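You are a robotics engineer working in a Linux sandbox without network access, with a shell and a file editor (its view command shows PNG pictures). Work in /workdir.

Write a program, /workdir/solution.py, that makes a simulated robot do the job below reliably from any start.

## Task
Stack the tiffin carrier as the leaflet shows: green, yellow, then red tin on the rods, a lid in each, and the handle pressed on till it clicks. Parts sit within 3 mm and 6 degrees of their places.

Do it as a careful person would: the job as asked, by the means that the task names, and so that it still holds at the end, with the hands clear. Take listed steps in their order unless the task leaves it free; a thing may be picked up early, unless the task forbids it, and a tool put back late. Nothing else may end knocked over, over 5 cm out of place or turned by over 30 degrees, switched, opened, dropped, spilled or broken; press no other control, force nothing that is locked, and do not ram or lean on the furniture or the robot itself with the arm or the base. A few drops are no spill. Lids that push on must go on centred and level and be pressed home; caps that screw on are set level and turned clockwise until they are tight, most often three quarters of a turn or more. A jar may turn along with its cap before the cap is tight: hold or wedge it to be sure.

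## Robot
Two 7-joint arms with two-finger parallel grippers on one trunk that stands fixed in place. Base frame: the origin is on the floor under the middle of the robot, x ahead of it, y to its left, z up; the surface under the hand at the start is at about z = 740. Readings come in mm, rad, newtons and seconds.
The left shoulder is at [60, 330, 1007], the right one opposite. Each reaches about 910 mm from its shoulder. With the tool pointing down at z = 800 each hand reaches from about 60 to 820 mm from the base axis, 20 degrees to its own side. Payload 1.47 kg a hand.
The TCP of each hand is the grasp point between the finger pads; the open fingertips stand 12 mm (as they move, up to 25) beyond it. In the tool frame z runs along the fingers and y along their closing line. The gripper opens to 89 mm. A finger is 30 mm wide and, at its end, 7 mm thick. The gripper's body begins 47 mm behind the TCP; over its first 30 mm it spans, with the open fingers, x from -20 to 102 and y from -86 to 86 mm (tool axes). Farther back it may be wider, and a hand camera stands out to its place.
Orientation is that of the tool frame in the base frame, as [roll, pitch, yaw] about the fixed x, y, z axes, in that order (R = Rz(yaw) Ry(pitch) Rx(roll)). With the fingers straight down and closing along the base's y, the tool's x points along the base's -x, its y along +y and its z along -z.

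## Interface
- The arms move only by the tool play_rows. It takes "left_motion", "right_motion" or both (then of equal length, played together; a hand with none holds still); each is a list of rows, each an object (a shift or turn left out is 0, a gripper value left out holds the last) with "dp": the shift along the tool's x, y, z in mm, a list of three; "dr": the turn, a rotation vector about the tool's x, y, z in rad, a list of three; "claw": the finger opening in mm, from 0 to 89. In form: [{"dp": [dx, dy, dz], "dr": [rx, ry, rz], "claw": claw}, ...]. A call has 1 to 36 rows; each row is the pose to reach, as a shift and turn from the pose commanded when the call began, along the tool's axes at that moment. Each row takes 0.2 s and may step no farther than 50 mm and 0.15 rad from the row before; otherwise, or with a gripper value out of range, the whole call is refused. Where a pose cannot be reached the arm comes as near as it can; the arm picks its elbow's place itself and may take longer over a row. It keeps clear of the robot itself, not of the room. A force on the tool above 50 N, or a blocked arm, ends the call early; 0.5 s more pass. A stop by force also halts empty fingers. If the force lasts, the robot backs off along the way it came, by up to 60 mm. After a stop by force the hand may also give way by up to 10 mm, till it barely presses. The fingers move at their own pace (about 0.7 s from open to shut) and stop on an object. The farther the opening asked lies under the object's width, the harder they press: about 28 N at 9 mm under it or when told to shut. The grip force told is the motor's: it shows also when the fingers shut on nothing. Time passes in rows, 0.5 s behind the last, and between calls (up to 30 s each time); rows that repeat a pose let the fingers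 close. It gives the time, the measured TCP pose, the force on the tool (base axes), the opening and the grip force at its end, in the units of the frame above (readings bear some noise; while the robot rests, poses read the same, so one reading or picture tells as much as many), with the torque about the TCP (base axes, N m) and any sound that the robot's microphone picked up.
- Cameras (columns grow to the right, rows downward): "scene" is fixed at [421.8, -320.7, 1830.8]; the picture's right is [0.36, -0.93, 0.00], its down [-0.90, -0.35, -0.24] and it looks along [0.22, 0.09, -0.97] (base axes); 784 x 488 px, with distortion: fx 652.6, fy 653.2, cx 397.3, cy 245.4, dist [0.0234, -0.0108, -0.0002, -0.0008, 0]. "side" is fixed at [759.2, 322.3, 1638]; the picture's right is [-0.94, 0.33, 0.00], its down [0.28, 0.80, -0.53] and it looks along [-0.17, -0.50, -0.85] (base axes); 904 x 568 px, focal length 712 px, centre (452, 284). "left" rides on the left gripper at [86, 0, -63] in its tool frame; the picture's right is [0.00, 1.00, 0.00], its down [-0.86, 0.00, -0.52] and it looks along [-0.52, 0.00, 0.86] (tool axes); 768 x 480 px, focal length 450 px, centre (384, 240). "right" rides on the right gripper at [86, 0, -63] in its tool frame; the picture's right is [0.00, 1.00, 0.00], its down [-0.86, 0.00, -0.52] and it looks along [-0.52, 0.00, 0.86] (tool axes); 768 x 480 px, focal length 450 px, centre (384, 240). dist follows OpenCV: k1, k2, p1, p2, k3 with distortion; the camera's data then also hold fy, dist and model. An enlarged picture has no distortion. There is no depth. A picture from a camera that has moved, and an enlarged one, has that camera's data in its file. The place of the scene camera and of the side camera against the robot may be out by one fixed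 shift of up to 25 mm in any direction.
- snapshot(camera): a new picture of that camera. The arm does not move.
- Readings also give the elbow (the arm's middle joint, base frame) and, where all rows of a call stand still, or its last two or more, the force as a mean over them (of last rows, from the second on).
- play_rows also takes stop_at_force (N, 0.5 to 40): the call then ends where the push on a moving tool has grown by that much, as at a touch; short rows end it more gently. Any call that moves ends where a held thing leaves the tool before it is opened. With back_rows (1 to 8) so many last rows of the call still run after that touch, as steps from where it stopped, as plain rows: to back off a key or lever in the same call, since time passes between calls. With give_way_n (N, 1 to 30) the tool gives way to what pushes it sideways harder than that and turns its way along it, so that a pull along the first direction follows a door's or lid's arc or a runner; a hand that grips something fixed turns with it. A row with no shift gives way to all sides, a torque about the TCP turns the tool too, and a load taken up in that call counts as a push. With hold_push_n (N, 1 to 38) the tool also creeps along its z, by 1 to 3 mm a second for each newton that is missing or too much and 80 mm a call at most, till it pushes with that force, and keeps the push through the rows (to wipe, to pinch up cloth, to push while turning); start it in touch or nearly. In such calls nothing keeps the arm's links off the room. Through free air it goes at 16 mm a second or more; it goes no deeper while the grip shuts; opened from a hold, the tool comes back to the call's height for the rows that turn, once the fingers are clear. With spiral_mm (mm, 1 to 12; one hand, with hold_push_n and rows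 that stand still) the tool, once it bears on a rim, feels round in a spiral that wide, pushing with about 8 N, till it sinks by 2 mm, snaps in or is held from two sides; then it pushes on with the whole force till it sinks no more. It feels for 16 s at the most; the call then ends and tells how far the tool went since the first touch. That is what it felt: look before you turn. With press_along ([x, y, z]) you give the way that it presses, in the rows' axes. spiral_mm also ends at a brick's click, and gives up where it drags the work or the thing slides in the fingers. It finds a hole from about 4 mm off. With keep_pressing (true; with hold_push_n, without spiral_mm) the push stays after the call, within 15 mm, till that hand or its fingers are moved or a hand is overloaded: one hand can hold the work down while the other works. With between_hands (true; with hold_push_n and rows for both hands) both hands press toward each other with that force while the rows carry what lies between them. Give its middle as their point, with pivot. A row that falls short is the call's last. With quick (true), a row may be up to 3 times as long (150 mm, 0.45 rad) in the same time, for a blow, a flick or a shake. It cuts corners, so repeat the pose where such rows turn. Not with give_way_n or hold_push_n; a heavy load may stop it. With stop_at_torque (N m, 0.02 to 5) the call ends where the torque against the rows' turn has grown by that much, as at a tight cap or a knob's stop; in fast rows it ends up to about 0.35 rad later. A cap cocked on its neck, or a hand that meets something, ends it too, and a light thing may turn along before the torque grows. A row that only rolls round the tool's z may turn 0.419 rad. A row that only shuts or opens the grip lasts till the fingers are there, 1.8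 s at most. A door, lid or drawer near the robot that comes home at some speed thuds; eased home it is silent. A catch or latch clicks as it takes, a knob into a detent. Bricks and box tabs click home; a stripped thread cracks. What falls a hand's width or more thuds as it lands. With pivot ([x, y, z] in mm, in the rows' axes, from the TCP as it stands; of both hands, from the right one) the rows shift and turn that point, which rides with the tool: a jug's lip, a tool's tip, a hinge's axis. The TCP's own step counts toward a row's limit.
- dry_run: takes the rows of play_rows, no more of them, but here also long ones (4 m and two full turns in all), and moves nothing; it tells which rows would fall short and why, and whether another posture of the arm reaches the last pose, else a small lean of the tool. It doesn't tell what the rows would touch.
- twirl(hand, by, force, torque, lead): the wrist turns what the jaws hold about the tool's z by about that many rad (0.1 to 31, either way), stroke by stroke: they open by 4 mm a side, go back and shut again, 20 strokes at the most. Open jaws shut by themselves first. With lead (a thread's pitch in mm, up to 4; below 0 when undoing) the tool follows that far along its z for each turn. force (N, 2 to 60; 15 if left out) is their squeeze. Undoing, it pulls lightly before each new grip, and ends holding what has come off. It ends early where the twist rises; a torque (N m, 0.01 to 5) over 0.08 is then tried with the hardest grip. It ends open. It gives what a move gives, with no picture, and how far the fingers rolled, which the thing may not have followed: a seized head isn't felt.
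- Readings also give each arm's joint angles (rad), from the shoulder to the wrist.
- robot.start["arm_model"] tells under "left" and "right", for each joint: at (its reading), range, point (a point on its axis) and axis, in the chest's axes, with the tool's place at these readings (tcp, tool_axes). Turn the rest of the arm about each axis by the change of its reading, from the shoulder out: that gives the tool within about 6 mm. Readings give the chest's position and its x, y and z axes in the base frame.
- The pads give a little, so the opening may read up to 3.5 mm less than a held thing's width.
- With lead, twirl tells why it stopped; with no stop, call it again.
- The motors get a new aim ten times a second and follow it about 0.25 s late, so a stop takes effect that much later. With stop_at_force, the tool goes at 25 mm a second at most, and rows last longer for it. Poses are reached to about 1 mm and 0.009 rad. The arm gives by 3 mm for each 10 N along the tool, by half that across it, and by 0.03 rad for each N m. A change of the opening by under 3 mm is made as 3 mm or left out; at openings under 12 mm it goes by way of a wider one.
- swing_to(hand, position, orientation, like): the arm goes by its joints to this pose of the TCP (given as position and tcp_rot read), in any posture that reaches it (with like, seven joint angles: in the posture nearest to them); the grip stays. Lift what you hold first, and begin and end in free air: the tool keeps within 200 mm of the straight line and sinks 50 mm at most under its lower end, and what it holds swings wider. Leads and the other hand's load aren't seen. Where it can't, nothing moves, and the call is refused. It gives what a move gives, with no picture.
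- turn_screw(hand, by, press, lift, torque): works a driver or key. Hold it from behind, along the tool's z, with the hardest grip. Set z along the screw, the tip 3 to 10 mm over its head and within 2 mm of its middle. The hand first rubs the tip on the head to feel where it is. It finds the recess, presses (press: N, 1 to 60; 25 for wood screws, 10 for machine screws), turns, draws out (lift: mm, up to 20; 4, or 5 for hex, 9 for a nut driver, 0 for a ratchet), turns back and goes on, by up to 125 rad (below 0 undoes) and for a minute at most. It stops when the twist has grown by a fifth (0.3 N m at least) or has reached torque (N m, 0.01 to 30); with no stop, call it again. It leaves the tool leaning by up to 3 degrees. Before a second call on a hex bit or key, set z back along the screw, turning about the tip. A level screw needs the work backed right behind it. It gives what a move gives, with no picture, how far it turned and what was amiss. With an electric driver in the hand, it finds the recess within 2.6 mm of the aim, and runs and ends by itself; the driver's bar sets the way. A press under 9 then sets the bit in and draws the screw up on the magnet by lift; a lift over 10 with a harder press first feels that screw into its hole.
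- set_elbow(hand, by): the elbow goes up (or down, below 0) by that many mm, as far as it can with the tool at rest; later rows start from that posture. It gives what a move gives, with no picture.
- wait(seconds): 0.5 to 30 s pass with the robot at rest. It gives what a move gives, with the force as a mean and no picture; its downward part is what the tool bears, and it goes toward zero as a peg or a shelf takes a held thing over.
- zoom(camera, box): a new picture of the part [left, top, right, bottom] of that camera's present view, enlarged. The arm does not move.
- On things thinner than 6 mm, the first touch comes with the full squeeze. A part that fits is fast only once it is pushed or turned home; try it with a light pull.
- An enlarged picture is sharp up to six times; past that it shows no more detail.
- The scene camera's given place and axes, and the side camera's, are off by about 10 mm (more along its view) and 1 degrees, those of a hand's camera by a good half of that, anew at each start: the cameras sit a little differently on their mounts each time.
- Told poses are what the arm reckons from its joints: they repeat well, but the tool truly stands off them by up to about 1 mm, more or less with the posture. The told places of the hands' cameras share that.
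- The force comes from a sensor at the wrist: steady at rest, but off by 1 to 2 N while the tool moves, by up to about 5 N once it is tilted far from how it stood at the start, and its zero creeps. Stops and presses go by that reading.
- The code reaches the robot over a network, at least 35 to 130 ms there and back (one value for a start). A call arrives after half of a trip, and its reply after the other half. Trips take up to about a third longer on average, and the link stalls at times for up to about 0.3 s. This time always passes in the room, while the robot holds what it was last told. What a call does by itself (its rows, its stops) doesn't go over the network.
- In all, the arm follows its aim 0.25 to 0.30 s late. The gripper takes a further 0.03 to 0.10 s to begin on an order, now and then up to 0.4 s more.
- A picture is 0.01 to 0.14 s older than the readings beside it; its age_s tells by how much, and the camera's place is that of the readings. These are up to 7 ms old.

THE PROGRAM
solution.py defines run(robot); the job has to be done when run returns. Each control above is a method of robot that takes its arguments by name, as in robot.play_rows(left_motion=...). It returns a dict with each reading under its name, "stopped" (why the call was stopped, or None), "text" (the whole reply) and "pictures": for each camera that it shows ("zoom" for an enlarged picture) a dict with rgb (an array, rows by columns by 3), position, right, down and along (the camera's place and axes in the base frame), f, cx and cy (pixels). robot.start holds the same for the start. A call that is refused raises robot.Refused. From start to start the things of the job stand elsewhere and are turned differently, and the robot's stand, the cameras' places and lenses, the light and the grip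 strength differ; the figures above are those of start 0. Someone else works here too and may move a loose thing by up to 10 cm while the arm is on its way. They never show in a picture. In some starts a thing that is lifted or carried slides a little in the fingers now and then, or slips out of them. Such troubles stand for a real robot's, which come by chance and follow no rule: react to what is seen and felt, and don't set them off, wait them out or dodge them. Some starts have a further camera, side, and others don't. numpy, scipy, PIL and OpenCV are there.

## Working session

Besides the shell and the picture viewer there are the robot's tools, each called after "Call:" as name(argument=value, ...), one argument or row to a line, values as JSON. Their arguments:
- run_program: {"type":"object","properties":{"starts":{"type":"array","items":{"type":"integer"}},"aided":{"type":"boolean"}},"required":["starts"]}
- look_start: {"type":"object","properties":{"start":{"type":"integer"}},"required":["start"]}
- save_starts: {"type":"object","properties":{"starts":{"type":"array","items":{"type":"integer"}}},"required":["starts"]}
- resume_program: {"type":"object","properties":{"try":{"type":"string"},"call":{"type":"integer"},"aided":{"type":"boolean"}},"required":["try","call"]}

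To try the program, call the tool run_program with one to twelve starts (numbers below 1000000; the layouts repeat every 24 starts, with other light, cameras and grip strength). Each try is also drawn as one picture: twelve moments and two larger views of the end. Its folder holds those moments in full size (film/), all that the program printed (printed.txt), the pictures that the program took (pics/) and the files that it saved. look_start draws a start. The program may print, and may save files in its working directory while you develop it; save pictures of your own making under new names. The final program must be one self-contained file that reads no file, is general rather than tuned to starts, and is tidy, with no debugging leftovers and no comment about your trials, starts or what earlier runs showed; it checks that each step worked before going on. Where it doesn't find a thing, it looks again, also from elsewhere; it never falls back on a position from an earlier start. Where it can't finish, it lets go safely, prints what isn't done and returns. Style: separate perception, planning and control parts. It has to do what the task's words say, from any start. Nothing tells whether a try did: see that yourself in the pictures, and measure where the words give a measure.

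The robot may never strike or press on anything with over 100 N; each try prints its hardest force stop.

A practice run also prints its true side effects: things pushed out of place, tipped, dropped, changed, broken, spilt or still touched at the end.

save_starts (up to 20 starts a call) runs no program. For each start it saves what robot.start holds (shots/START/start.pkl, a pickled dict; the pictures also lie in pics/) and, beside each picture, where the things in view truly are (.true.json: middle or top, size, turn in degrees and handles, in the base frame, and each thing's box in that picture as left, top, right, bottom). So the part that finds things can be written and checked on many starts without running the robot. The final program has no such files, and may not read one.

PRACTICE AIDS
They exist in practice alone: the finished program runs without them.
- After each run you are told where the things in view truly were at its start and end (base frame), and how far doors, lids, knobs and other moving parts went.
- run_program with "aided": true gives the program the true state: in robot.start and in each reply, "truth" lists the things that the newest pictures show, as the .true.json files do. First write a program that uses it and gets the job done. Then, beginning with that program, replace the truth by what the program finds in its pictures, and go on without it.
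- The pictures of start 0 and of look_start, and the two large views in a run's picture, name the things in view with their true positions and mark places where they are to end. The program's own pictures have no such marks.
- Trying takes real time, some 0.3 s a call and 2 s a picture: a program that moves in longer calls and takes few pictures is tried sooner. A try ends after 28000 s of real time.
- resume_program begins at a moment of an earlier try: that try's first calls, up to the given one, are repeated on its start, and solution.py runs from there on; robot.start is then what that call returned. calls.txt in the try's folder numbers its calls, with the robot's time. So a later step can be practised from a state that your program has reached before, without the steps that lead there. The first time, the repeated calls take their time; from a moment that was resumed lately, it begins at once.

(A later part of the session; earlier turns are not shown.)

Call:
run_program(
  starts=[60,61,62,63,64,65,66,67,68,69,70,71],
)

```text
start 60: the program ran to its end; ended at 569 s after 266 calls; force stops 0; side effects: none; picture: runs/032_start60/film.png
truly, at the start (base frame, mm): tiffin frame middle [581.0, -147.0, 827.0], turned -95.0 degrees; green tin middle [489.0, -322.0, 764.0], turned -10.0 degrees; tin lid middle [638.0, 179.0, 748.0], turned 12.0 degrees; yellow tin middle [473.0, 35.0, 764.0], turned 109.0 degrees; tin lid middle [733.0, -346.0, 748.0], turned -114.0 degrees; red tin middle [550.0, -501.0, 764.0], turned -164.0 degrees; tin lid middle [735.0, 47.0, 748.0], turned -178.0 degrees; tiffin handle middle [726.0, -165.0, 750.0], turned -54.0 degrees
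truly, at the end (base frame, mm): tiffin frame middle [581.0, -146.0, 827.0], turned -94.0 degrees; green tin middle [581.0, -146.0, 769.0], turned 86.0 degrees; tin lid middle [581.0, -146.0, 836.0], turned -15.0 degrees; yellow tin middle [581.0, -146.0, 819.0], turned 86.0 degrees; tin lid middle [582.0, -147.0, 786.0], turned -27.0 degrees; red tin middle [581.0, -146.0, 869.0], turned -95.0 degrees; tin lid middle [580.0, -146.0, 886.0], turned -153.0 degrees; tiffin handle middle [581.0, -146.0, 920.0], turned 86.0 degrees
Setback: the green tin has moved.
Setback: the part left the fingers.
The carrier is stacked and its handle has clicked.

start 61: the program ran to its end; ended at 523 s after 251 calls; force stops 0; side effects: none; picture: runs/032_start61/film.png
truly, at the start (base frame, mm): tiffin frame middle [519.0, -101.0, 827.0], turned 169.0 degrees; green tin middle [511.0, -306.0, 764.0], turned -78.0 degrees; tin lid middle [556.0, 260.0, 748.0], turned 167.0 degrees; yellow tin middle [512.0, 81.0, 764.0], turned 17.0 degrees; tin lid middle [690.0, -271.0, 748.0], turned -87.0 degrees; red tin middle [736.0, -433.0, 764.0], turned -1.0 degrees; tin lid middle [703.0, 81.0, 748.0], turned -126.0 degrees; tiffin handle middle [704.0, -98.0, 750.0], turned -156.0 degrees
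truly, at the end (base frame, mm): tiffin frame middle [519.0, -101.0, 827.0], turned 168.0 degrees; green tin middle [520.0, -102.0, 769.0], turned -12.0 degrees; tin lid middle [521.0, -101.0, 886.0], turned 101.0 degrees; yellow tin middle [520.0, -100.0, 819.0], turned -12.0 degrees; tin lid middle [520.0, -101.0, 786.0], turned -69.0 degrees; red tin middle [520.0, -101.0, 869.0], turned -13.0 degrees; tin lid middle [519.0, -100.0, 836.0], turned -153.0 degrees; tiffin handle middle [519.0, -101.0, 920.0], turned 168.0 degrees
Setback: the red tin has moved.
The carrier is stacked and its handle has clicked.

start 62: the program ran to its end; ended at 614 s after 294 calls; force stops 0; side effects: none; picture: runs/032_start62/film.png
truly, at the start (base frame, mm): tiffin frame middle [577.0, -74.0, 827.0], turned -169.0 degrees; green tin middle [559.0, -266.0, 764.0], turned 161.0 degrees; tin lid middle [631.0, 312.0, 748.0], turned 160.0 degrees; yellow tin middle [627.0, 101.0, 764.0], turned -111.0 degrees; tin lid middle [745.0, -296.0, 748.0], turned -172.0 degrees; red tin middle [663.0, -463.0, 764.0], turned -123.0 degrees; tin lid middle [795.0, 79.0, 748.0], turned 48.0 degrees; tiffin handle middle [745.0, -91.0, 750.0], turned 91.0 degrees
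truly, at the end (base frame, mm): tiffin frame middle [579.0, -74.0, 827.0], turned -169.0 degrees; green tin middle [579.0, -74.0, 769.0], turned -170.0 degrees; tin lid middle [580.0, -73.0, 886.0], turned 115.0 degrees; yellow tin middle [579.0, -74.0, 819.0], turned -169.0 degrees; tin lid middle [579.0, -74.0, 786.0], turned -162.0 degrees; red tin middle [579.0, -73.0, 869.0], turned -169.0 degrees; tin lid middle [579.0, -73.0, 836.0], turned 32.0 degrees; tiffin handle middle [579.0, -74.0, 920.0], turned 11.0 degrees
The carrier is stacked and its handle has clicked.

start 63: the program ran to its end; ended at 570 s after 273 calls; force stops 0; side effects: none; picture: runs/032_start63/film.png
truly, at the start (base frame, mm): tiffin frame middle [525.0, -87.0, 827.0], turned 35.0 degrees; green tin middle [502.0, -301.0, 764.0], turned 131.0 degrees; tin lid middle [738.0, 333.0, 748.0], turned -103.0 degrees; yellow tin middle [568.0, 140.0, 764.0], turned 100.0 degrees; tin lid middle [687.0, -267.0, 748.0], turned -178.0 degrees; red tin middle [595.0, -489.0, 764.0], turned 16.0 degrees; tin lid middle [729.0, 127.0, 748.0], turned -70.0 degrees; tiffin handle middle [680.0, -54.0, 750.0], turned -111.0 degrees
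truly, at the end (base frame, mm): tiffin frame middle [526.0, -86.0, 827.0], turned 35.0 degrees; green tin middle [527.0, -86.0, 769.0], turned -146.0 degrees; tin lid middle [526.0, -86.0, 886.0], turned 180.0 degrees; yellow tin middle [526.0, -86.0, 819.0], turned 35.0 degrees; tin lid middle [528.0, -86.0, 786.0], turned -174.0 degrees; red tin middle [526.0, -86.0, 869.0], turned 35.0 degrees; tin lid middle [526.0, -86.0, 836.0], turned -164.0 degrees; tiffin handle middle [526.0, -86.0, 920.0], turned -145.0 degrees
The carrier is stacked and its handle has clicked.

start 64: the program ran to its end; ended at 509 s after 244 calls; force stops 0; side effects: none; picture: runs/032_start64/film.png
truly, at the start (base frame, mm): tiffin frame middle [524.0, -114.0, 827.0], turned -164.0 degrees; green tin middle [467.0, -310.0, 764.0], turned 11.0 degrees; tin lid middle [486.0, 246.0, 748.0], turned 13.0 degrees; yellow tin middle [603.0, 57.0, 764.0], turned -27.0 degrees; tin lid middle [695.0, -301.0, 748.0], turned -179.0 degrees; red tin middle [566.0, -531.0, 764.0], turned -135.0 degrees; tin lid middle [784.0, 196.0, 748.0], turned 128.0 degrees; tiffin handle middle [714.0, -116.0, 764.0], turned -122.0 degrees
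truly, at the end (base frame, mm): tiffin frame middle [525.0, -113.0, 827.0], turned -163.0 degrees; green tin middle [526.0, -113.0, 769.0], turned 17.0 degrees; tin lid middle [526.0, -113.0, 836.0], turned -42.0 degrees; yellow tin middle [526.0, -114.0, 819.0], turned 17.0 degrees; tin lid middle [526.0, -112.0, 786.0], turned -132.0 degrees; red tin middle [526.0, -113.0, 869.0], turned -163.0 degrees; tin lid middle [527.0, -112.0, 886.0], turned 88.0 degrees; tiffin handle middle [525.0, -113.0, 920.0], turned -163.0 degrees
The carrier is stacked and its handle has clicked.

start 65: the program ran to its end; ended at 641 s after 296 calls; force stops 0; side effects: none; picture: runs/032_start65/film.png
truly, at the start (base frame, mm): tiffin frame middle [602.0, -48.0, 827.0], turned 78.0 degrees; green tin middle [406.0, -148.0, 764.0], turned -147.0 degrees; tin lid middle [709.0, 335.0, 748.0], turned 162.0 degrees; yellow tin middle [454.0, 175.0, 764.0], turned 0.0 degrees; tin lid middle [730.0, -253.0, 748.0], turned -127.0 degrees; red tin middle [559.0, -441.0, 764.0], turned -80.0 degrees; tin lid middle [663.0, 174.0, 748.0], turned 139.0 degrees; tiffin handle middle [746.0, -21.0, 750.0], turned 68.0 degrees
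truly, at the end (base frame, mm): tiffin frame middle [602.0, -48.0, 827.0], turned 78.0 degrees; green tin middle [602.0, -47.0, 769.0], turned -102.0 degrees; tin lid middle [602.0, -48.0, 886.0], turned 124.0 degrees; yellow tin middle [602.0, -48.0, 819.0], turned 78.0 degrees; tin lid middle [603.0, -48.0, 786.0], turned -79.0 degrees; red tin middle [602.0, -48.0, 869.0], turned 79.0 degrees; tin lid middle [602.0, -47.0, 836.0], turned 72.0 degrees; tiffin handle middle [602.0, -48.0, 920.0], turned 78.0 degrees
The carrier is stacked and its handle has clicked.

start 66: the program ran to its end; ended at 535 s after 252 calls; force stops 0; side effects: none; picture: runs/032_start66/film.png
truly, at the start (base frame, mm): tiffin frame middle [534.0, -33.0, 827.0], turned -169.0 degrees; green tin middle [535.0, -234.0, 764.0], turned -42.0 degrees; tin lid middle [706.0, 38.0, 748.0], turned -39.0 degrees; yellow tin middle [422.0, 155.0, 764.0], turned -15.0 degrees; tin lid middle [760.0, -310.0, 748.0], turned 159.0 degrees; red tin middle [677.0, -502.0, 764.0], turned 39.0 degrees; tin lid middle [870.0, 130.0, 748.0], turned 18.0 degrees; tiffin handle middle [725.0, -155.0, 750.0], turned -3.0 degrees
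truly, at the end (base frame, mm): tiffin frame middle [535.0, -33.0, 827.0], turned -169.0 degrees; green tin middle [535.0, -33.0, 769.0], turned 11.0 degrees; tin lid middle [536.0, -32.0, 836.0], turned -44.0 degrees; yellow tin middle [536.0, -33.0, 819.0], turned 10.0 degrees; tin lid middle [536.0, -32.0, 786.0], turned 172.0 degrees; red tin middle [535.0, -32.0, 869.0], turned 11.0 degrees; tin lid middle [535.0, -32.0, 886.0], turned -13.0 degrees; tiffin handle middle [535.0, -33.0, 920.0], turned 10.0 degrees
The carrier is stacked and its handle has clicked.

start 67: the program ran to its end; ended at 472 s after 220 calls; force stops 0; side effects: none; picture: runs/032_start67/film.png
truly, at the start (base frame, mm): tiffin frame middle [640.0, -103.0, 827.0], turned 148.0 degrees; green tin middle [564.0, -297.0, 764.0], turned -45.0 degrees; tin lid middle [779.0, 262.0, 748.0], turned 128.0 degrees; yellow tin middle [380.0, 70.0, 764.0], turned 128.0 degrees; tin lid middle [757.0, -322.0, 748.0], turned 152.0 degrees; red tin middle [688.0, -530.0, 764.0], turned -76.0 degrees; tin lid middle [712.0, 71.0, 748.0], turned 57.0 degrees; tiffin handle middle [800.0, -110.0, 764.0], turned -92.0 degrees
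truly, at the end (base frame, mm): tiffin frame middle [641.0, -105.0, 827.0], turned 147.0 degrees; green tin middle [641.0, -105.0, 769.0], turned -33.0 degrees; tin lid middle [642.0, -105.0, 886.0], turned 68.0 degrees; yellow tin middle [641.0, -105.0, 819.0], turned -33.0 degrees; tin lid middle [641.0, -105.0, 786.0], turned 134.0 degrees; red tin middle [641.0, -105.0, 869.0], turned -33.0 degrees; tin lid middle [642.0, -105.0, 836.0], turned 10.0 degrees; tiffin handle middle [641.0, -105.0, 920.0], turned -33.0 degrees
The carrier is stacked and its handle has clicked.

start 68: the program ran to its end; ended at 672 s after 307 calls; force stops 0; side effects: none; picture: runs/032_start68/film.png
truly, at the start (base frame, mm): tiffin frame middle [529.0, -12.0, 827.0], turned -171.0 degrees; green tin middle [566.0, -222.0, 764.0], turned 150.0 degrees; tin lid middle [614.0, 313.0, 748.0], turned -87.0 degrees; yellow tin middle [560.0, 157.0, 764.0], turned -9.0 degrees; tin lid middle [737.0, -225.0, 748.0], turned -70.0 degrees; red tin middle [616.0, -393.0, 764.0], turned 163.0 degrees; tin lid middle [749.0, 188.0, 748.0], turned -85.0 degrees; tiffin handle middle [740.0, 26.0, 750.0], turned -103.0 degrees
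truly, at the end (base frame, mm): tiffin frame middle [530.0, -11.0, 827.0], turned -172.0 degrees; green tin middle [531.0, -12.0, 769.0], turned -172.0 degrees; tin lid middle [532.0, -10.0, 836.0], turned -150.0 degrees; yellow tin middle [531.0, -11.0, 819.0], turned 7.0 degrees; tin lid middle [531.0, -12.0, 786.0], turned -62.0 degrees; red tin middle [531.0, -11.0, 869.0], turned -173.0 degrees; tin lid middle [531.0, -10.0, 886.0], turned -70.0 degrees; tiffin handle middle [530.0, -11.0, 920.0], turned -172.0 degrees
Setback: the part left the fingers.
Setback: the part left the fingers.
The carrier is stacked and its handle has clicked.

start 69: the program ran to its end; ended at 716 s after 333 calls; force stops 0; side effects: none; picture: runs/032_start69/film.png
truly, at the start (base frame, mm): tiffin frame middle [574.0, -1.0, 827.0], turned 79.0 degrees; green tin middle [488.0, -229.0, 764.0], turned -6.0 degrees; tin lid middle [694.0, 331.0, 748.0], turned 5.0 degrees; yellow tin middle [525.0, 202.0, 764.0], turned 144.0 degrees; tin lid middle [783.0, -269.0, 748.0], turned 84.0 degrees; red tin middle [616.0, -410.0, 764.0], turned -175.0 degrees; tin lid middle [730.0, 86.0, 748.0], turned 83.0 degrees; tiffin handle middle [742.0, -97.0, 750.0], turned -89.0 degrees
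truly, at the end (base frame, mm): tiffin frame middle [574.0, 0.0, 827.0], turned 80.0 degrees; green tin middle [574.0, 0.0, 769.0], turned 80.0 degrees; tin lid middle [575.0, 1.0, 886.0], turned -46.0 degrees; yellow tin middle [575.0, 0.0, 819.0], turned 81.0 degrees; tin lid middle [575.0, 0.0, 786.0], turned 134.0 degrees; red tin middle [574.0, 1.0, 869.0], turned -99.0 degrees; tin lid middle [574.0, 1.0, 836.0], turned 120.0 degrees; tiffin handle middle [574.0, 0.0, 920.0], turned -100.0 degrees
Setback: the part left the fingers.
Setback: the part left the fingers.
Setback: the part left the fingers.
Setback: the part left the fingers.
Setback: the part left the fingers.
The carrier is stacked and its handle has clicked.

start 70: the program ran to its end; ended at 592 s after 285 calls; force stops 0; side effects: none; picture: runs/032_start70/film.png
truly, at the start (base frame, mm): tiffin frame middle [516.0, -110.0, 827.0], turned -82.0 degrees; green tin middle [424.0, -304.0, 764.0], turned -161.0 degrees; tin lid middle [722.0, 268.0, 748.0], turned -166.0 degrees; yellow tin middle [529.0, 74.0, 764.0], turned -126.0 degrees; tin lid middle [618.0, -320.0, 748.0], turned -78.0 degrees; red tin middle [672.0, -557.0, 764.0], turned -172.0 degrees; tin lid middle [755.0, 106.0, 748.0], turned -81.0 degrees; tiffin handle middle [716.0, -78.0, 750.0], turned -121.0 degrees
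truly, at the end (base frame, mm): tiffin frame middle [515.0, -109.0, 827.0], turned -81.0 degrees; green tin middle [515.0, -109.0, 769.0], turned -82.0 degrees; tin lid middle [515.0, -108.0, 886.0], turned 144.0 degrees; yellow tin middle [514.0, -108.0, 819.0], turned -81.0 degrees; tin lid middle [515.0, -109.0, 786.0], turned -9.0 degrees; red tin middle [514.0, -109.0, 869.0], turned -81.0 degrees; tin lid middle [515.0, -108.0, 836.0], turned -87.0 degrees; tiffin handle middle [515.0, -109.0, 920.0], turned -81.0 degrees
Setback: the yellow tin has moved.
The carrier is stacked and its handle has clicked.

start 71: the program ran to its end; ended at 613 s after 289 calls; force stops 0; side effects: none; picture: runs/032_start71/film.png
truly, at the start (base frame, mm): tiffin frame middle [644.0, -124.0, 827.0], turned -87.0 degrees; green tin middle [434.0, -291.0, 764.0], turned -59.0 degrees; tin lid middle [781.0, 287.0, 748.0], turned -62.0 degrees; yellow tin middle [521.0, 60.0, 764.0], turned -102.0 degrees; tin lid middle [694.0, -346.0, 748.0], turned -87.0 degrees; red tin middle [623.0, -483.0, 764.0], turned -1.0 degrees; tin lid middle [666.0, 62.0, 748.0], turned -76.0 degrees; tiffin handle middle [817.0, -170.0, 750.0], turned 25.0 degrees
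truly, at the end (base frame, mm): tiffin frame middle [644.0, -124.0, 827.0], turned -87.0 degrees; green tin middle [645.0, -123.0, 769.0], turned 93.0 degrees; tin lid middle [645.0, -125.0, 886.0], turned -65.0 degrees; yellow tin middle [645.0, -124.0, 819.0], turned -87.0 degrees; tin lid middle [646.0, -123.0, 786.0], turned 18.0 degrees; red tin middle [645.0, -124.0, 869.0], turned 93.0 degrees; tin lid middle [645.0, -124.0, 836.0], turned -42.0 degrees; tiffin handle middle [644.0, -124.0, 920.0], turned 93.0 degrees
Setback: the part left the fingers.
Setback: the part left the fingers.
Setback: the part left the fingers.
Setback: the part left the fingers.
The carrier is stacked and its handle has clicked.
```

```bash
cd /workdir && cp solution.py good_032.py && cp -r src src_032 && ls runs/032_start69
```

```text
calls.txt
film
film.png
pics
printed.txt
solution.py
```

View /workdir/runs/032_start69/film.png

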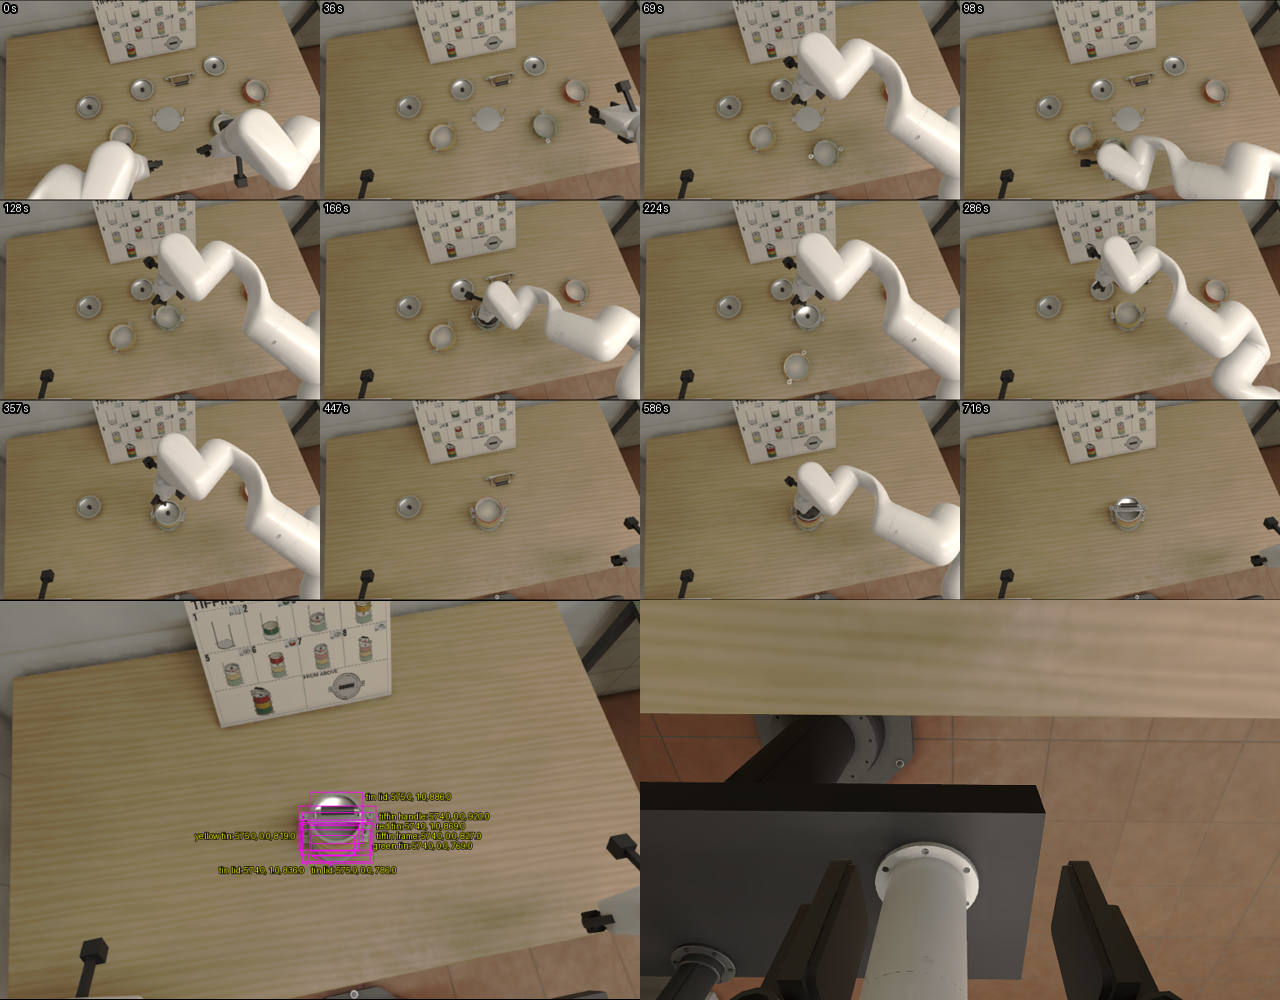

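Call:
run_program(
  starts=[72,73,74,75,76,77,78,79,80,81,82,83],
)

```text
start 72: the program ran to its end; ended at 448 s after 216 calls; force stops 0; side effects: none; picture: runs/033_start72/film.png
truly, at the start (base frame, mm): tiffin frame middle [567.0, -147.0, 827.0], turned 6.0 degrees; green tin middle [442.0, -379.0, 764.0], turned 65.0 degrees; tin lid middle [669.0, 89.0, 748.0], turned -75.0 degrees; yellow tin middle [529.0, 29.0, 764.0], turned 85.0 degrees; tin lid middle [701.0, -405.0, 748.0], turned -1.0 degrees; red tin middle [830.0, -571.0, 764.0], turned 104.0 degrees; tin lid middle [747.0, -100.0, 748.0], turned -110.0 degrees; tiffin handle middle [739.0, -223.0, 750.0], turned -169.0 degrees
truly, at the end (base frame, mm): tiffin frame middle [567.0, -147.0, 827.0], turned 7.0 degrees; green tin middle [568.0, -146.0, 769.0], turned 7.0 degrees; tin lid middle [568.0, -147.0, 886.0], turned -83.0 degrees; yellow tin middle [568.0, -146.0, 819.0], turned 7.0 degrees; tin lid middle [568.0, -146.0, 786.0], turned 36.0 degrees; red tin middle [567.0, -147.0, 869.0], turned -173.0 degrees; tin lid middle [568.0, -146.0, 836.0], turned -118.0 degrees; tiffin handle middle [567.0, -147.0, 920.0], turned -173.0 degrees
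The carrier is stacked and its handle has clicked.

start 73: the program ran to its end; ended at 543 s after 244 calls; force stops 0; side effects: none; picture: runs/033_start73/film.png
truly, at the start (base frame, mm): tiffin frame middle [553.0, -191.0, 827.0], turned 108.0 degrees; green tin middle [570.0, -377.0, 764.0], turned -85.0 degrees; tin lid middle [719.0, 150.0, 748.0], turned 81.0 degrees; yellow tin middle [490.0, 113.0, 764.0], turned 156.0 degrees; tin lid middle [734.0, -354.0, 748.0], turned 148.0 degrees; red tin middle [484.0, -568.0, 764.0], turned -152.0 degrees; tin lid middle [663.0, 6.0, 748.0], turned -75.0 degrees; tiffin handle middle [770.0, -153.0, 764.0], turned -113.0 degrees
truly, at the end (base frame, mm): tiffin frame middle [552.0, -192.0, 827.0], turned 107.0 degrees; green tin middle [552.0, -192.0, 769.0], turned -72.0 degrees; tin lid middle [553.0, -192.0, 886.0], turned 70.0 degrees; yellow tin middle [552.0, -193.0, 819.0], turned -73.0 degrees; tin lid middle [553.0, -192.0, 786.0], turned 150.0 degrees; red tin middle [553.0, -192.0, 869.0], turned 108.0 degrees; tin lid middle [552.0, -193.0, 836.0], turned -148.0 degrees; tiffin handle middle [552.0, -192.0, 920.0], turned 107.0 degrees
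Setback: the part left the fingers.
The carrier is stacked and its handle has clicked.

start 74: the program ran to its end; ended at 545 s after 254 calls; force stops 0; side effects: none; picture: runs/033_start74/film.png
truly, at the start (base frame, mm): tiffin frame middle [538.0, -191.0, 827.0], turned 112.0 degrees; green tin middle [547.0, -411.0, 764.0], turned -16.0 degrees; tin lid middle [487.0, 225.0, 748.0], turned 113.0 degrees; yellow tin middle [581.0, 29.0, 764.0], turned 3.0 degrees; tin lid middle [700.0, -244.0, 748.0], turned -90.0 degrees; red tin middle [730.0, -420.0, 764.0], turned -117.0 degrees; tin lid middle [740.0, 109.0, 748.0], turned -70.0 degrees; tiffin handle middle [747.0, -77.0, 750.0], turned -76.0 degrees
truly, at the end (base frame, mm): tiffin frame middle [538.0, -192.0, 827.0], turned 111.0 degrees; green tin middle [538.0, -192.0, 769.0], turned -69.0 degrees; tin lid middle [539.0, -191.0, 836.0], turned 82.0 degrees; yellow tin middle [538.0, -191.0, 819.0], turned -69.0 degrees; tin lid middle [539.0, -191.0, 786.0], turned -114.0 degrees; red tin middle [539.0, -191.0, 869.0], turned 112.0 degrees; tin lid middle [538.0, -191.0, 886.0], turned -83.0 degrees; tiffin handle middle [538.0, -192.0, 920.0], turned -68.0 degrees
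The carrier is stacked and its handle has clicked.

start 75: the program ran to its end; ended at 619 s after 274 calls; force stops 0; side effects: none; picture: runs/033_start75/film.png
truly, at the start (base frame, mm): tiffin frame middle [711.0, -39.0, 827.0], turned -99.0 degrees; green tin middle [499.0, -120.0, 764.0], turned -35.0 degrees; tin lid middle [682.0, 325.0, 748.0], turned 40.0 degrees; yellow tin middle [521.0, 49.0, 764.0], turned 3.0 degrees; tin lid middle [767.0, -235.0, 748.0], turned 134.0 degrees; red tin middle [650.0, -391.0, 764.0], turned -14.0 degrees; tin lid middle [709.0, 131.0, 748.0], turned 27.0 degrees; tiffin handle middle [834.0, 10.0, 764.0], turned -111.0 degrees
truly, at the end (base frame, mm): tiffin frame middle [710.0, -37.0, 827.0], turned -98.0 degrees; green tin middle [710.0, -37.0, 769.0], turned 82.0 degrees; tin lid middle [710.0, -38.0, 886.0], turned 8.0 degrees; yellow tin middle [710.0, -37.0, 819.0], turned 82.0 degrees; tin lid middle [710.0, -37.0, 786.0], turned -178.0 degrees; red tin middle [709.0, -38.0, 869.0], turned 82.0 degrees; tin lid middle [710.0, -37.0, 836.0], turned -11.0 degrees; tiffin handle middle [710.0, -37.0, 920.0], turned -98.0 degrees
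Setback: the green tin has moved.
Setback: the part left the fingers.
The carrier is stacked and its handle has clicked.

start 76: the program ran to its end; ended at 459 s after 218 calls; force stops 0; side effects: none; picture: runs/033_start76/film.png
truly, at the start (base frame, mm): tiffin frame middle [661.0, -184.0, 827.0], turned 8.0 degrees; green tin middle [530.0, -364.0, 764.0], turned -86.0 degrees; tin lid middle [599.0, 184.0, 748.0], turned -88.0 degrees; yellow tin middle [421.0, 34.0, 764.0], turned -115.0 degrees; tin lid middle [465.0, -162.0, 748.0], turned 74.0 degrees; red tin middle [540.0, -559.0, 764.0], turned -1.0 degrees; tin lid middle [697.0, 17.0, 748.0], turned 13.0 degrees; tiffin handle middle [788.0, -153.0, 764.0], turned -99.0 degrees; leaflet middle [945.0, -165.0, 873.0], turned -95.0 degrees
truly, at the end (base frame, mm): tiffin frame middle [662.0, -184.0, 827.0], turned 9.0 degrees; green tin middle [661.0, -183.0, 769.0], turned 8.0 degrees; tin lid middle [662.0, -183.0, 886.0], turned -113.0 degrees; yellow tin middle [662.0, -184.0, 819.0], turned -171.0 degrees; tin lid middle [662.0, -184.0, 786.0], turned 81.0 degrees; red tin middle [662.0, -184.0, 869.0], turned 9.0 degrees; tin lid middle [662.0, -183.0, 836.0], turned -8.0 degrees; tiffin handle middle [662.0, -184.0, 920.0], turned 9.0 degrees
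The carrier is stacked and its handle has clicked.

start 77: the program ran to its end; ended at 545 s after 250 calls; force stops 0; side effects: none; picture: runs/033_start77/film.png
truly, at the start (base frame, mm): tiffin frame middle [609.0, -75.0, 827.0], turned -171.0 degrees; green tin middle [538.0, -253.0, 764.0], turned -16.0 degrees; tin lid middle [737.0, 300.0, 748.0], turned 2.0 degrees; yellow tin middle [460.0, 164.0, 764.0], turned -158.0 degrees; tin lid middle [803.0, -394.0, 748.0], turned 176.0 degrees; red tin middle [638.0, -534.0, 764.0], turned -144.0 degrees; tin lid middle [731.0, 78.0, 748.0], turned 168.0 degrees; tiffin handle middle [744.0, -110.0, 764.0], turned -105.0 degrees
truly, at the end (base frame, mm): tiffin frame middle [610.0, -75.0, 827.0], turned -171.0 degrees; green tin middle [611.0, -76.0, 769.0], turned 9.0 degrees; tin lid middle [610.0, -74.0, 886.0], turned -39.0 degrees; yellow tin middle [610.0, -75.0, 819.0], turned -172.0 degrees; tin lid middle [611.0, -75.0, 786.0], turned -146.0 degrees; red tin middle [611.0, -74.0, 869.0], turned -171.0 degrees; tin lid middle [611.0, -75.0, 836.0], turned 162.0 degrees; tiffin handle middle [610.0, -75.0, 920.0], turned -171.0 degrees
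Setback: the part left the fingers.
The carrier is stacked and its handle has clicked.

start 78: the program ran to its end; ended at 531 s after 253 calls; force stops 0; side effects: none; picture: runs/033_start78/film.png
truly, at the start (base frame, mm): tiffin frame middle [679.0, -81.0, 827.0], turned -150.0 degrees; green tin middle [549.0, -287.0, 764.0], turned -63.0 degrees; tin lid middle [723.0, 291.0, 748.0], turned -7.0 degrees; yellow tin middle [531.0, 95.0, 764.0], turned -4.0 degrees; tin lid middle [753.0, -283.0, 748.0], turned 0.0 degrees; red tin middle [721.0, -503.0, 764.0], turned -12.0 degrees; tin lid middle [681.0, 76.0, 748.0], turned -93.0 degrees; tiffin handle middle [422.0, -90.0, 750.0], turned -55.0 degrees
truly, at the end (base frame, mm): tiffin frame middle [679.0, -80.0, 827.0], turned -150.0 degrees; green tin middle [679.0, -81.0, 769.0], turned 30.0 degrees; tin lid middle [680.0, -79.0, 886.0], turned -78.0 degrees; yellow tin middle [680.0, -80.0, 819.0], turned 30.0 degrees; tin lid middle [680.0, -81.0, 786.0], turned 28.0 degrees; red tin middle [679.0, -79.0, 869.0], turned 30.0 degrees; tin lid middle [680.0, -80.0, 836.0], turned -108.0 degrees; tiffin handle middle [679.0, -80.0, 920.0], turned 30.0 degrees
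Setback: the part left the fingers.
The carrier is stacked and its handle has clicked.

start 79: the program ran to its end; ended at 613 s after 275 calls; force stops 0; side effects: none; picture: runs/033_start79/film.png
truly, at the start (base frame, mm): tiffin frame middle [614.0, -113.0, 827.0], turned -89.0 degrees; green tin middle [421.0, -201.0, 764.0], turned -61.0 degrees; tin lid middle [844.0, 270.0, 748.0], turned -20.0 degrees; yellow tin middle [557.0, 69.0, 764.0], turned -78.0 degrees; tin lid middle [717.0, -331.0, 748.0], turned -114.0 degrees; red tin middle [687.0, -546.0, 764.0], turned -72.0 degrees; tin lid middle [732.0, 126.0, 748.0], turned -89.0 degrees; tiffin handle middle [728.0, -83.0, 750.0], turned -100.0 degrees
truly, at the end (base frame, mm): tiffin frame middle [615.0, -113.0, 827.0], turned -88.0 degrees; green tin middle [615.0, -112.0, 769.0], turned -88.0 degrees; tin lid middle [615.0, -113.0, 886.0], turned -71.0 degrees; yellow tin middle [615.0, -112.0, 819.0], turned -88.0 degrees; tin lid middle [616.0, -112.0, 786.0], turned -67.0 degrees; red tin middle [615.0, -113.0, 869.0], turned 92.0 degrees; tin lid middle [615.0, -112.0, 836.0], turned -95.0 degrees; tiffin handle middle [615.0, -113.0, 920.0], turned -88.0 degrees
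Setback: the green tin has moved.
The carrier is stacked and its handle has clicked.

start 80: the program ran to its end; ended at 703 s after 329 calls; force stops 0; side effects: none; picture: runs/033_start80/film.png
truly, at the start (base frame, mm): tiffin frame middle [623.0, -68.0, 827.0], turned -173.0 degrees; green tin middle [447.0, -150.0, 764.0], turned -61.0 degrees; tin lid middle [682.0, 382.0, 748.0], turned -46.0 degrees; yellow tin middle [480.0, 155.0, 764.0], turned 114.0 degrees; tin lid middle [660.0, -445.0, 748.0], turned 33.0 degrees; red tin middle [467.0, -460.0, 764.0], turned 95.0 degrees; tin lid middle [707.0, 111.0, 748.0], turned -168.0 degrees; tiffin handle middle [765.0, -71.0, 750.0], turned 77.0 degrees
truly, at the end (base frame, mm): tiffin frame middle [624.0, -65.0, 827.0], turned -174.0 degrees; green tin middle [624.0, -64.0, 769.0], turned 6.0 degrees; tin lid middle [624.0, -65.0, 886.0], turned -99.0 degrees; yellow tin middle [625.0, -65.0, 819.0], turned -174.0 degrees; tin lid middle [624.0, -65.0, 786.0], turned 70.0 degrees; red tin middle [624.0, -65.0, 869.0], turned -174.0 degrees; tin lid middle [624.0, -64.0, 836.0], turned -176.0 degrees; tiffin handle middle [624.0, -65.0, 920.0], turned 6.0 degrees
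Setback: the part left the fingers.
Setback: the part left the fingers.
Setback: the part left the fingers.
Setback: the part left the fingers.
The carrier is stacked and its handle has clicked.

start 81: the program ran to its end; ended at 525 s after 241 calls; force stops 0; side effects: none; picture: runs/033_start81/film.png
truly, at the start (base frame, mm): tiffin frame middle [631.0, -105.0, 827.0], turned -89.0 degrees; green tin middle [432.0, -213.0, 764.0], turned -66.0 degrees; tin lid middle [630.0, 272.0, 748.0], turned -129.0 degrees; yellow tin middle [431.0, -34.0, 764.0], turned -177.0 degrees; tin lid middle [717.0, -267.0, 748.0], turned -62.0 degrees; red tin middle [758.0, -529.0, 764.0], turned 9.0 degrees; tin lid middle [718.0, 63.0, 748.0], turned 144.0 degrees; tiffin handle middle [611.0, -406.0, 750.0], turned 17.0 degrees
truly, at the end (base frame, mm): tiffin frame middle [631.0, -105.0, 827.0], turned -89.0 degrees; green tin middle [631.0, -105.0, 769.0], turned 91.0 degrees; tin lid middle [631.0, -105.0, 886.0], turned -147.0 degrees; yellow tin middle [632.0, -105.0, 819.0], turned -89.0 degrees; tin lid middle [632.0, -105.0, 786.0], turned -15.0 degrees; red tin middle [631.0, -105.0, 869.0], turned 92.0 degrees; tin lid middle [633.0, -105.0, 836.0], turned -168.0 degrees; tiffin handle middle [631.0, -105.0, 920.0], turned 91.0 degrees
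The carrier is stacked and its handle has clicked.

start 82: the program ran to its end; ended at 658 s after 308 calls; force stops 0; side effects: none; picture: runs/033_start82/film.png
truly, at the start (base frame, mm): tiffin frame middle [563.0, -34.0, 827.0], turned 8.0 degrees; green tin middle [482.0, -240.0, 764.0], turned -9.0 degrees; tin lid middle [688.0, 342.0, 748.0], turned 73.0 degrees; yellow tin middle [482.0, 167.0, 764.0], turned 10.0 degrees; tin lid middle [764.0, -256.0, 748.0], turned -160.0 degrees; red tin middle [756.0, -478.0, 764.0], turned 22.0 degrees; tin lid middle [713.0, 162.0, 748.0], turned -70.0 degrees; tiffin handle middle [731.0, -77.0, 750.0], turned 37.0 degrees
truly, at the end (base frame, mm): tiffin frame middle [563.0, -34.0, 827.0], turned 7.0 degrees; green tin middle [563.0, -34.0, 769.0], turned 8.0 degrees; tin lid middle [565.0, -34.0, 886.0], turned 42.0 degrees; yellow tin middle [564.0, -34.0, 819.0], turned 7.0 degrees; tin lid middle [565.0, -35.0, 786.0], turned -154.0 degrees; red tin middle [564.0, -34.0, 869.0], turned 7.0 degrees; tin lid middle [564.0, -33.0, 836.0], turned -131.0 degrees; tiffin handle middle [563.0, -34.0, 920.0], turned 7.0 degrees
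Setback: the green tin has moved.
The carrier is stacked and its handle has clicked.

start 83: the program ran to its end; ended at 662 s after 321 calls; force stops 0; side effects: none; picture: runs/033_start83/film.png
truly, at the start (base frame, mm): tiffin frame middle [526.0, -178.0, 827.0], turned -4.0 degrees; green tin middle [515.0, -401.0, 764.0], turned -96.0 degrees; tin lid middle [748.0, 159.0, 748.0], turned -7.0 degrees; yellow tin middle [576.0, 29.0, 764.0], turned 58.0 degrees; tin lid middle [689.0, -412.0, 748.0], turned 175.0 degrees; red tin middle [729.0, -577.0, 764.0], turned 179.0 degrees; tin lid middle [742.0, -13.0, 748.0], turned -105.0 degrees; tiffin handle middle [727.0, -173.0, 750.0], turned 82.0 degrees
truly, at the end (base frame, mm): tiffin frame middle [526.0, -175.0, 827.0], turned -4.0 degrees; green tin middle [527.0, -176.0, 769.0], turned -4.0 degrees; tin lid middle [527.0, -175.0, 886.0], turned -11.0 degrees; yellow tin middle [527.0, -175.0, 819.0], turned -4.0 degrees; tin lid middle [527.0, -175.0, 786.0], turned -159.0 degrees; red tin middle [527.0, -175.0, 869.0], turned 176.0 degrees; tin lid middle [528.0, -175.0, 836.0], turned -127.0 degrees; tiffin handle middle [526.0, -175.0, 920.0], turned -4.0 degrees
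Setback: the part left the fingers.
Setback: the yellow tin has moved.
Setback: the part left the fingers.
Setback: the part left the fingers.
Setback: the part left the fingers.
Setback: the part left the fingers.
The carrier is stacked and its handle has clicked.
```

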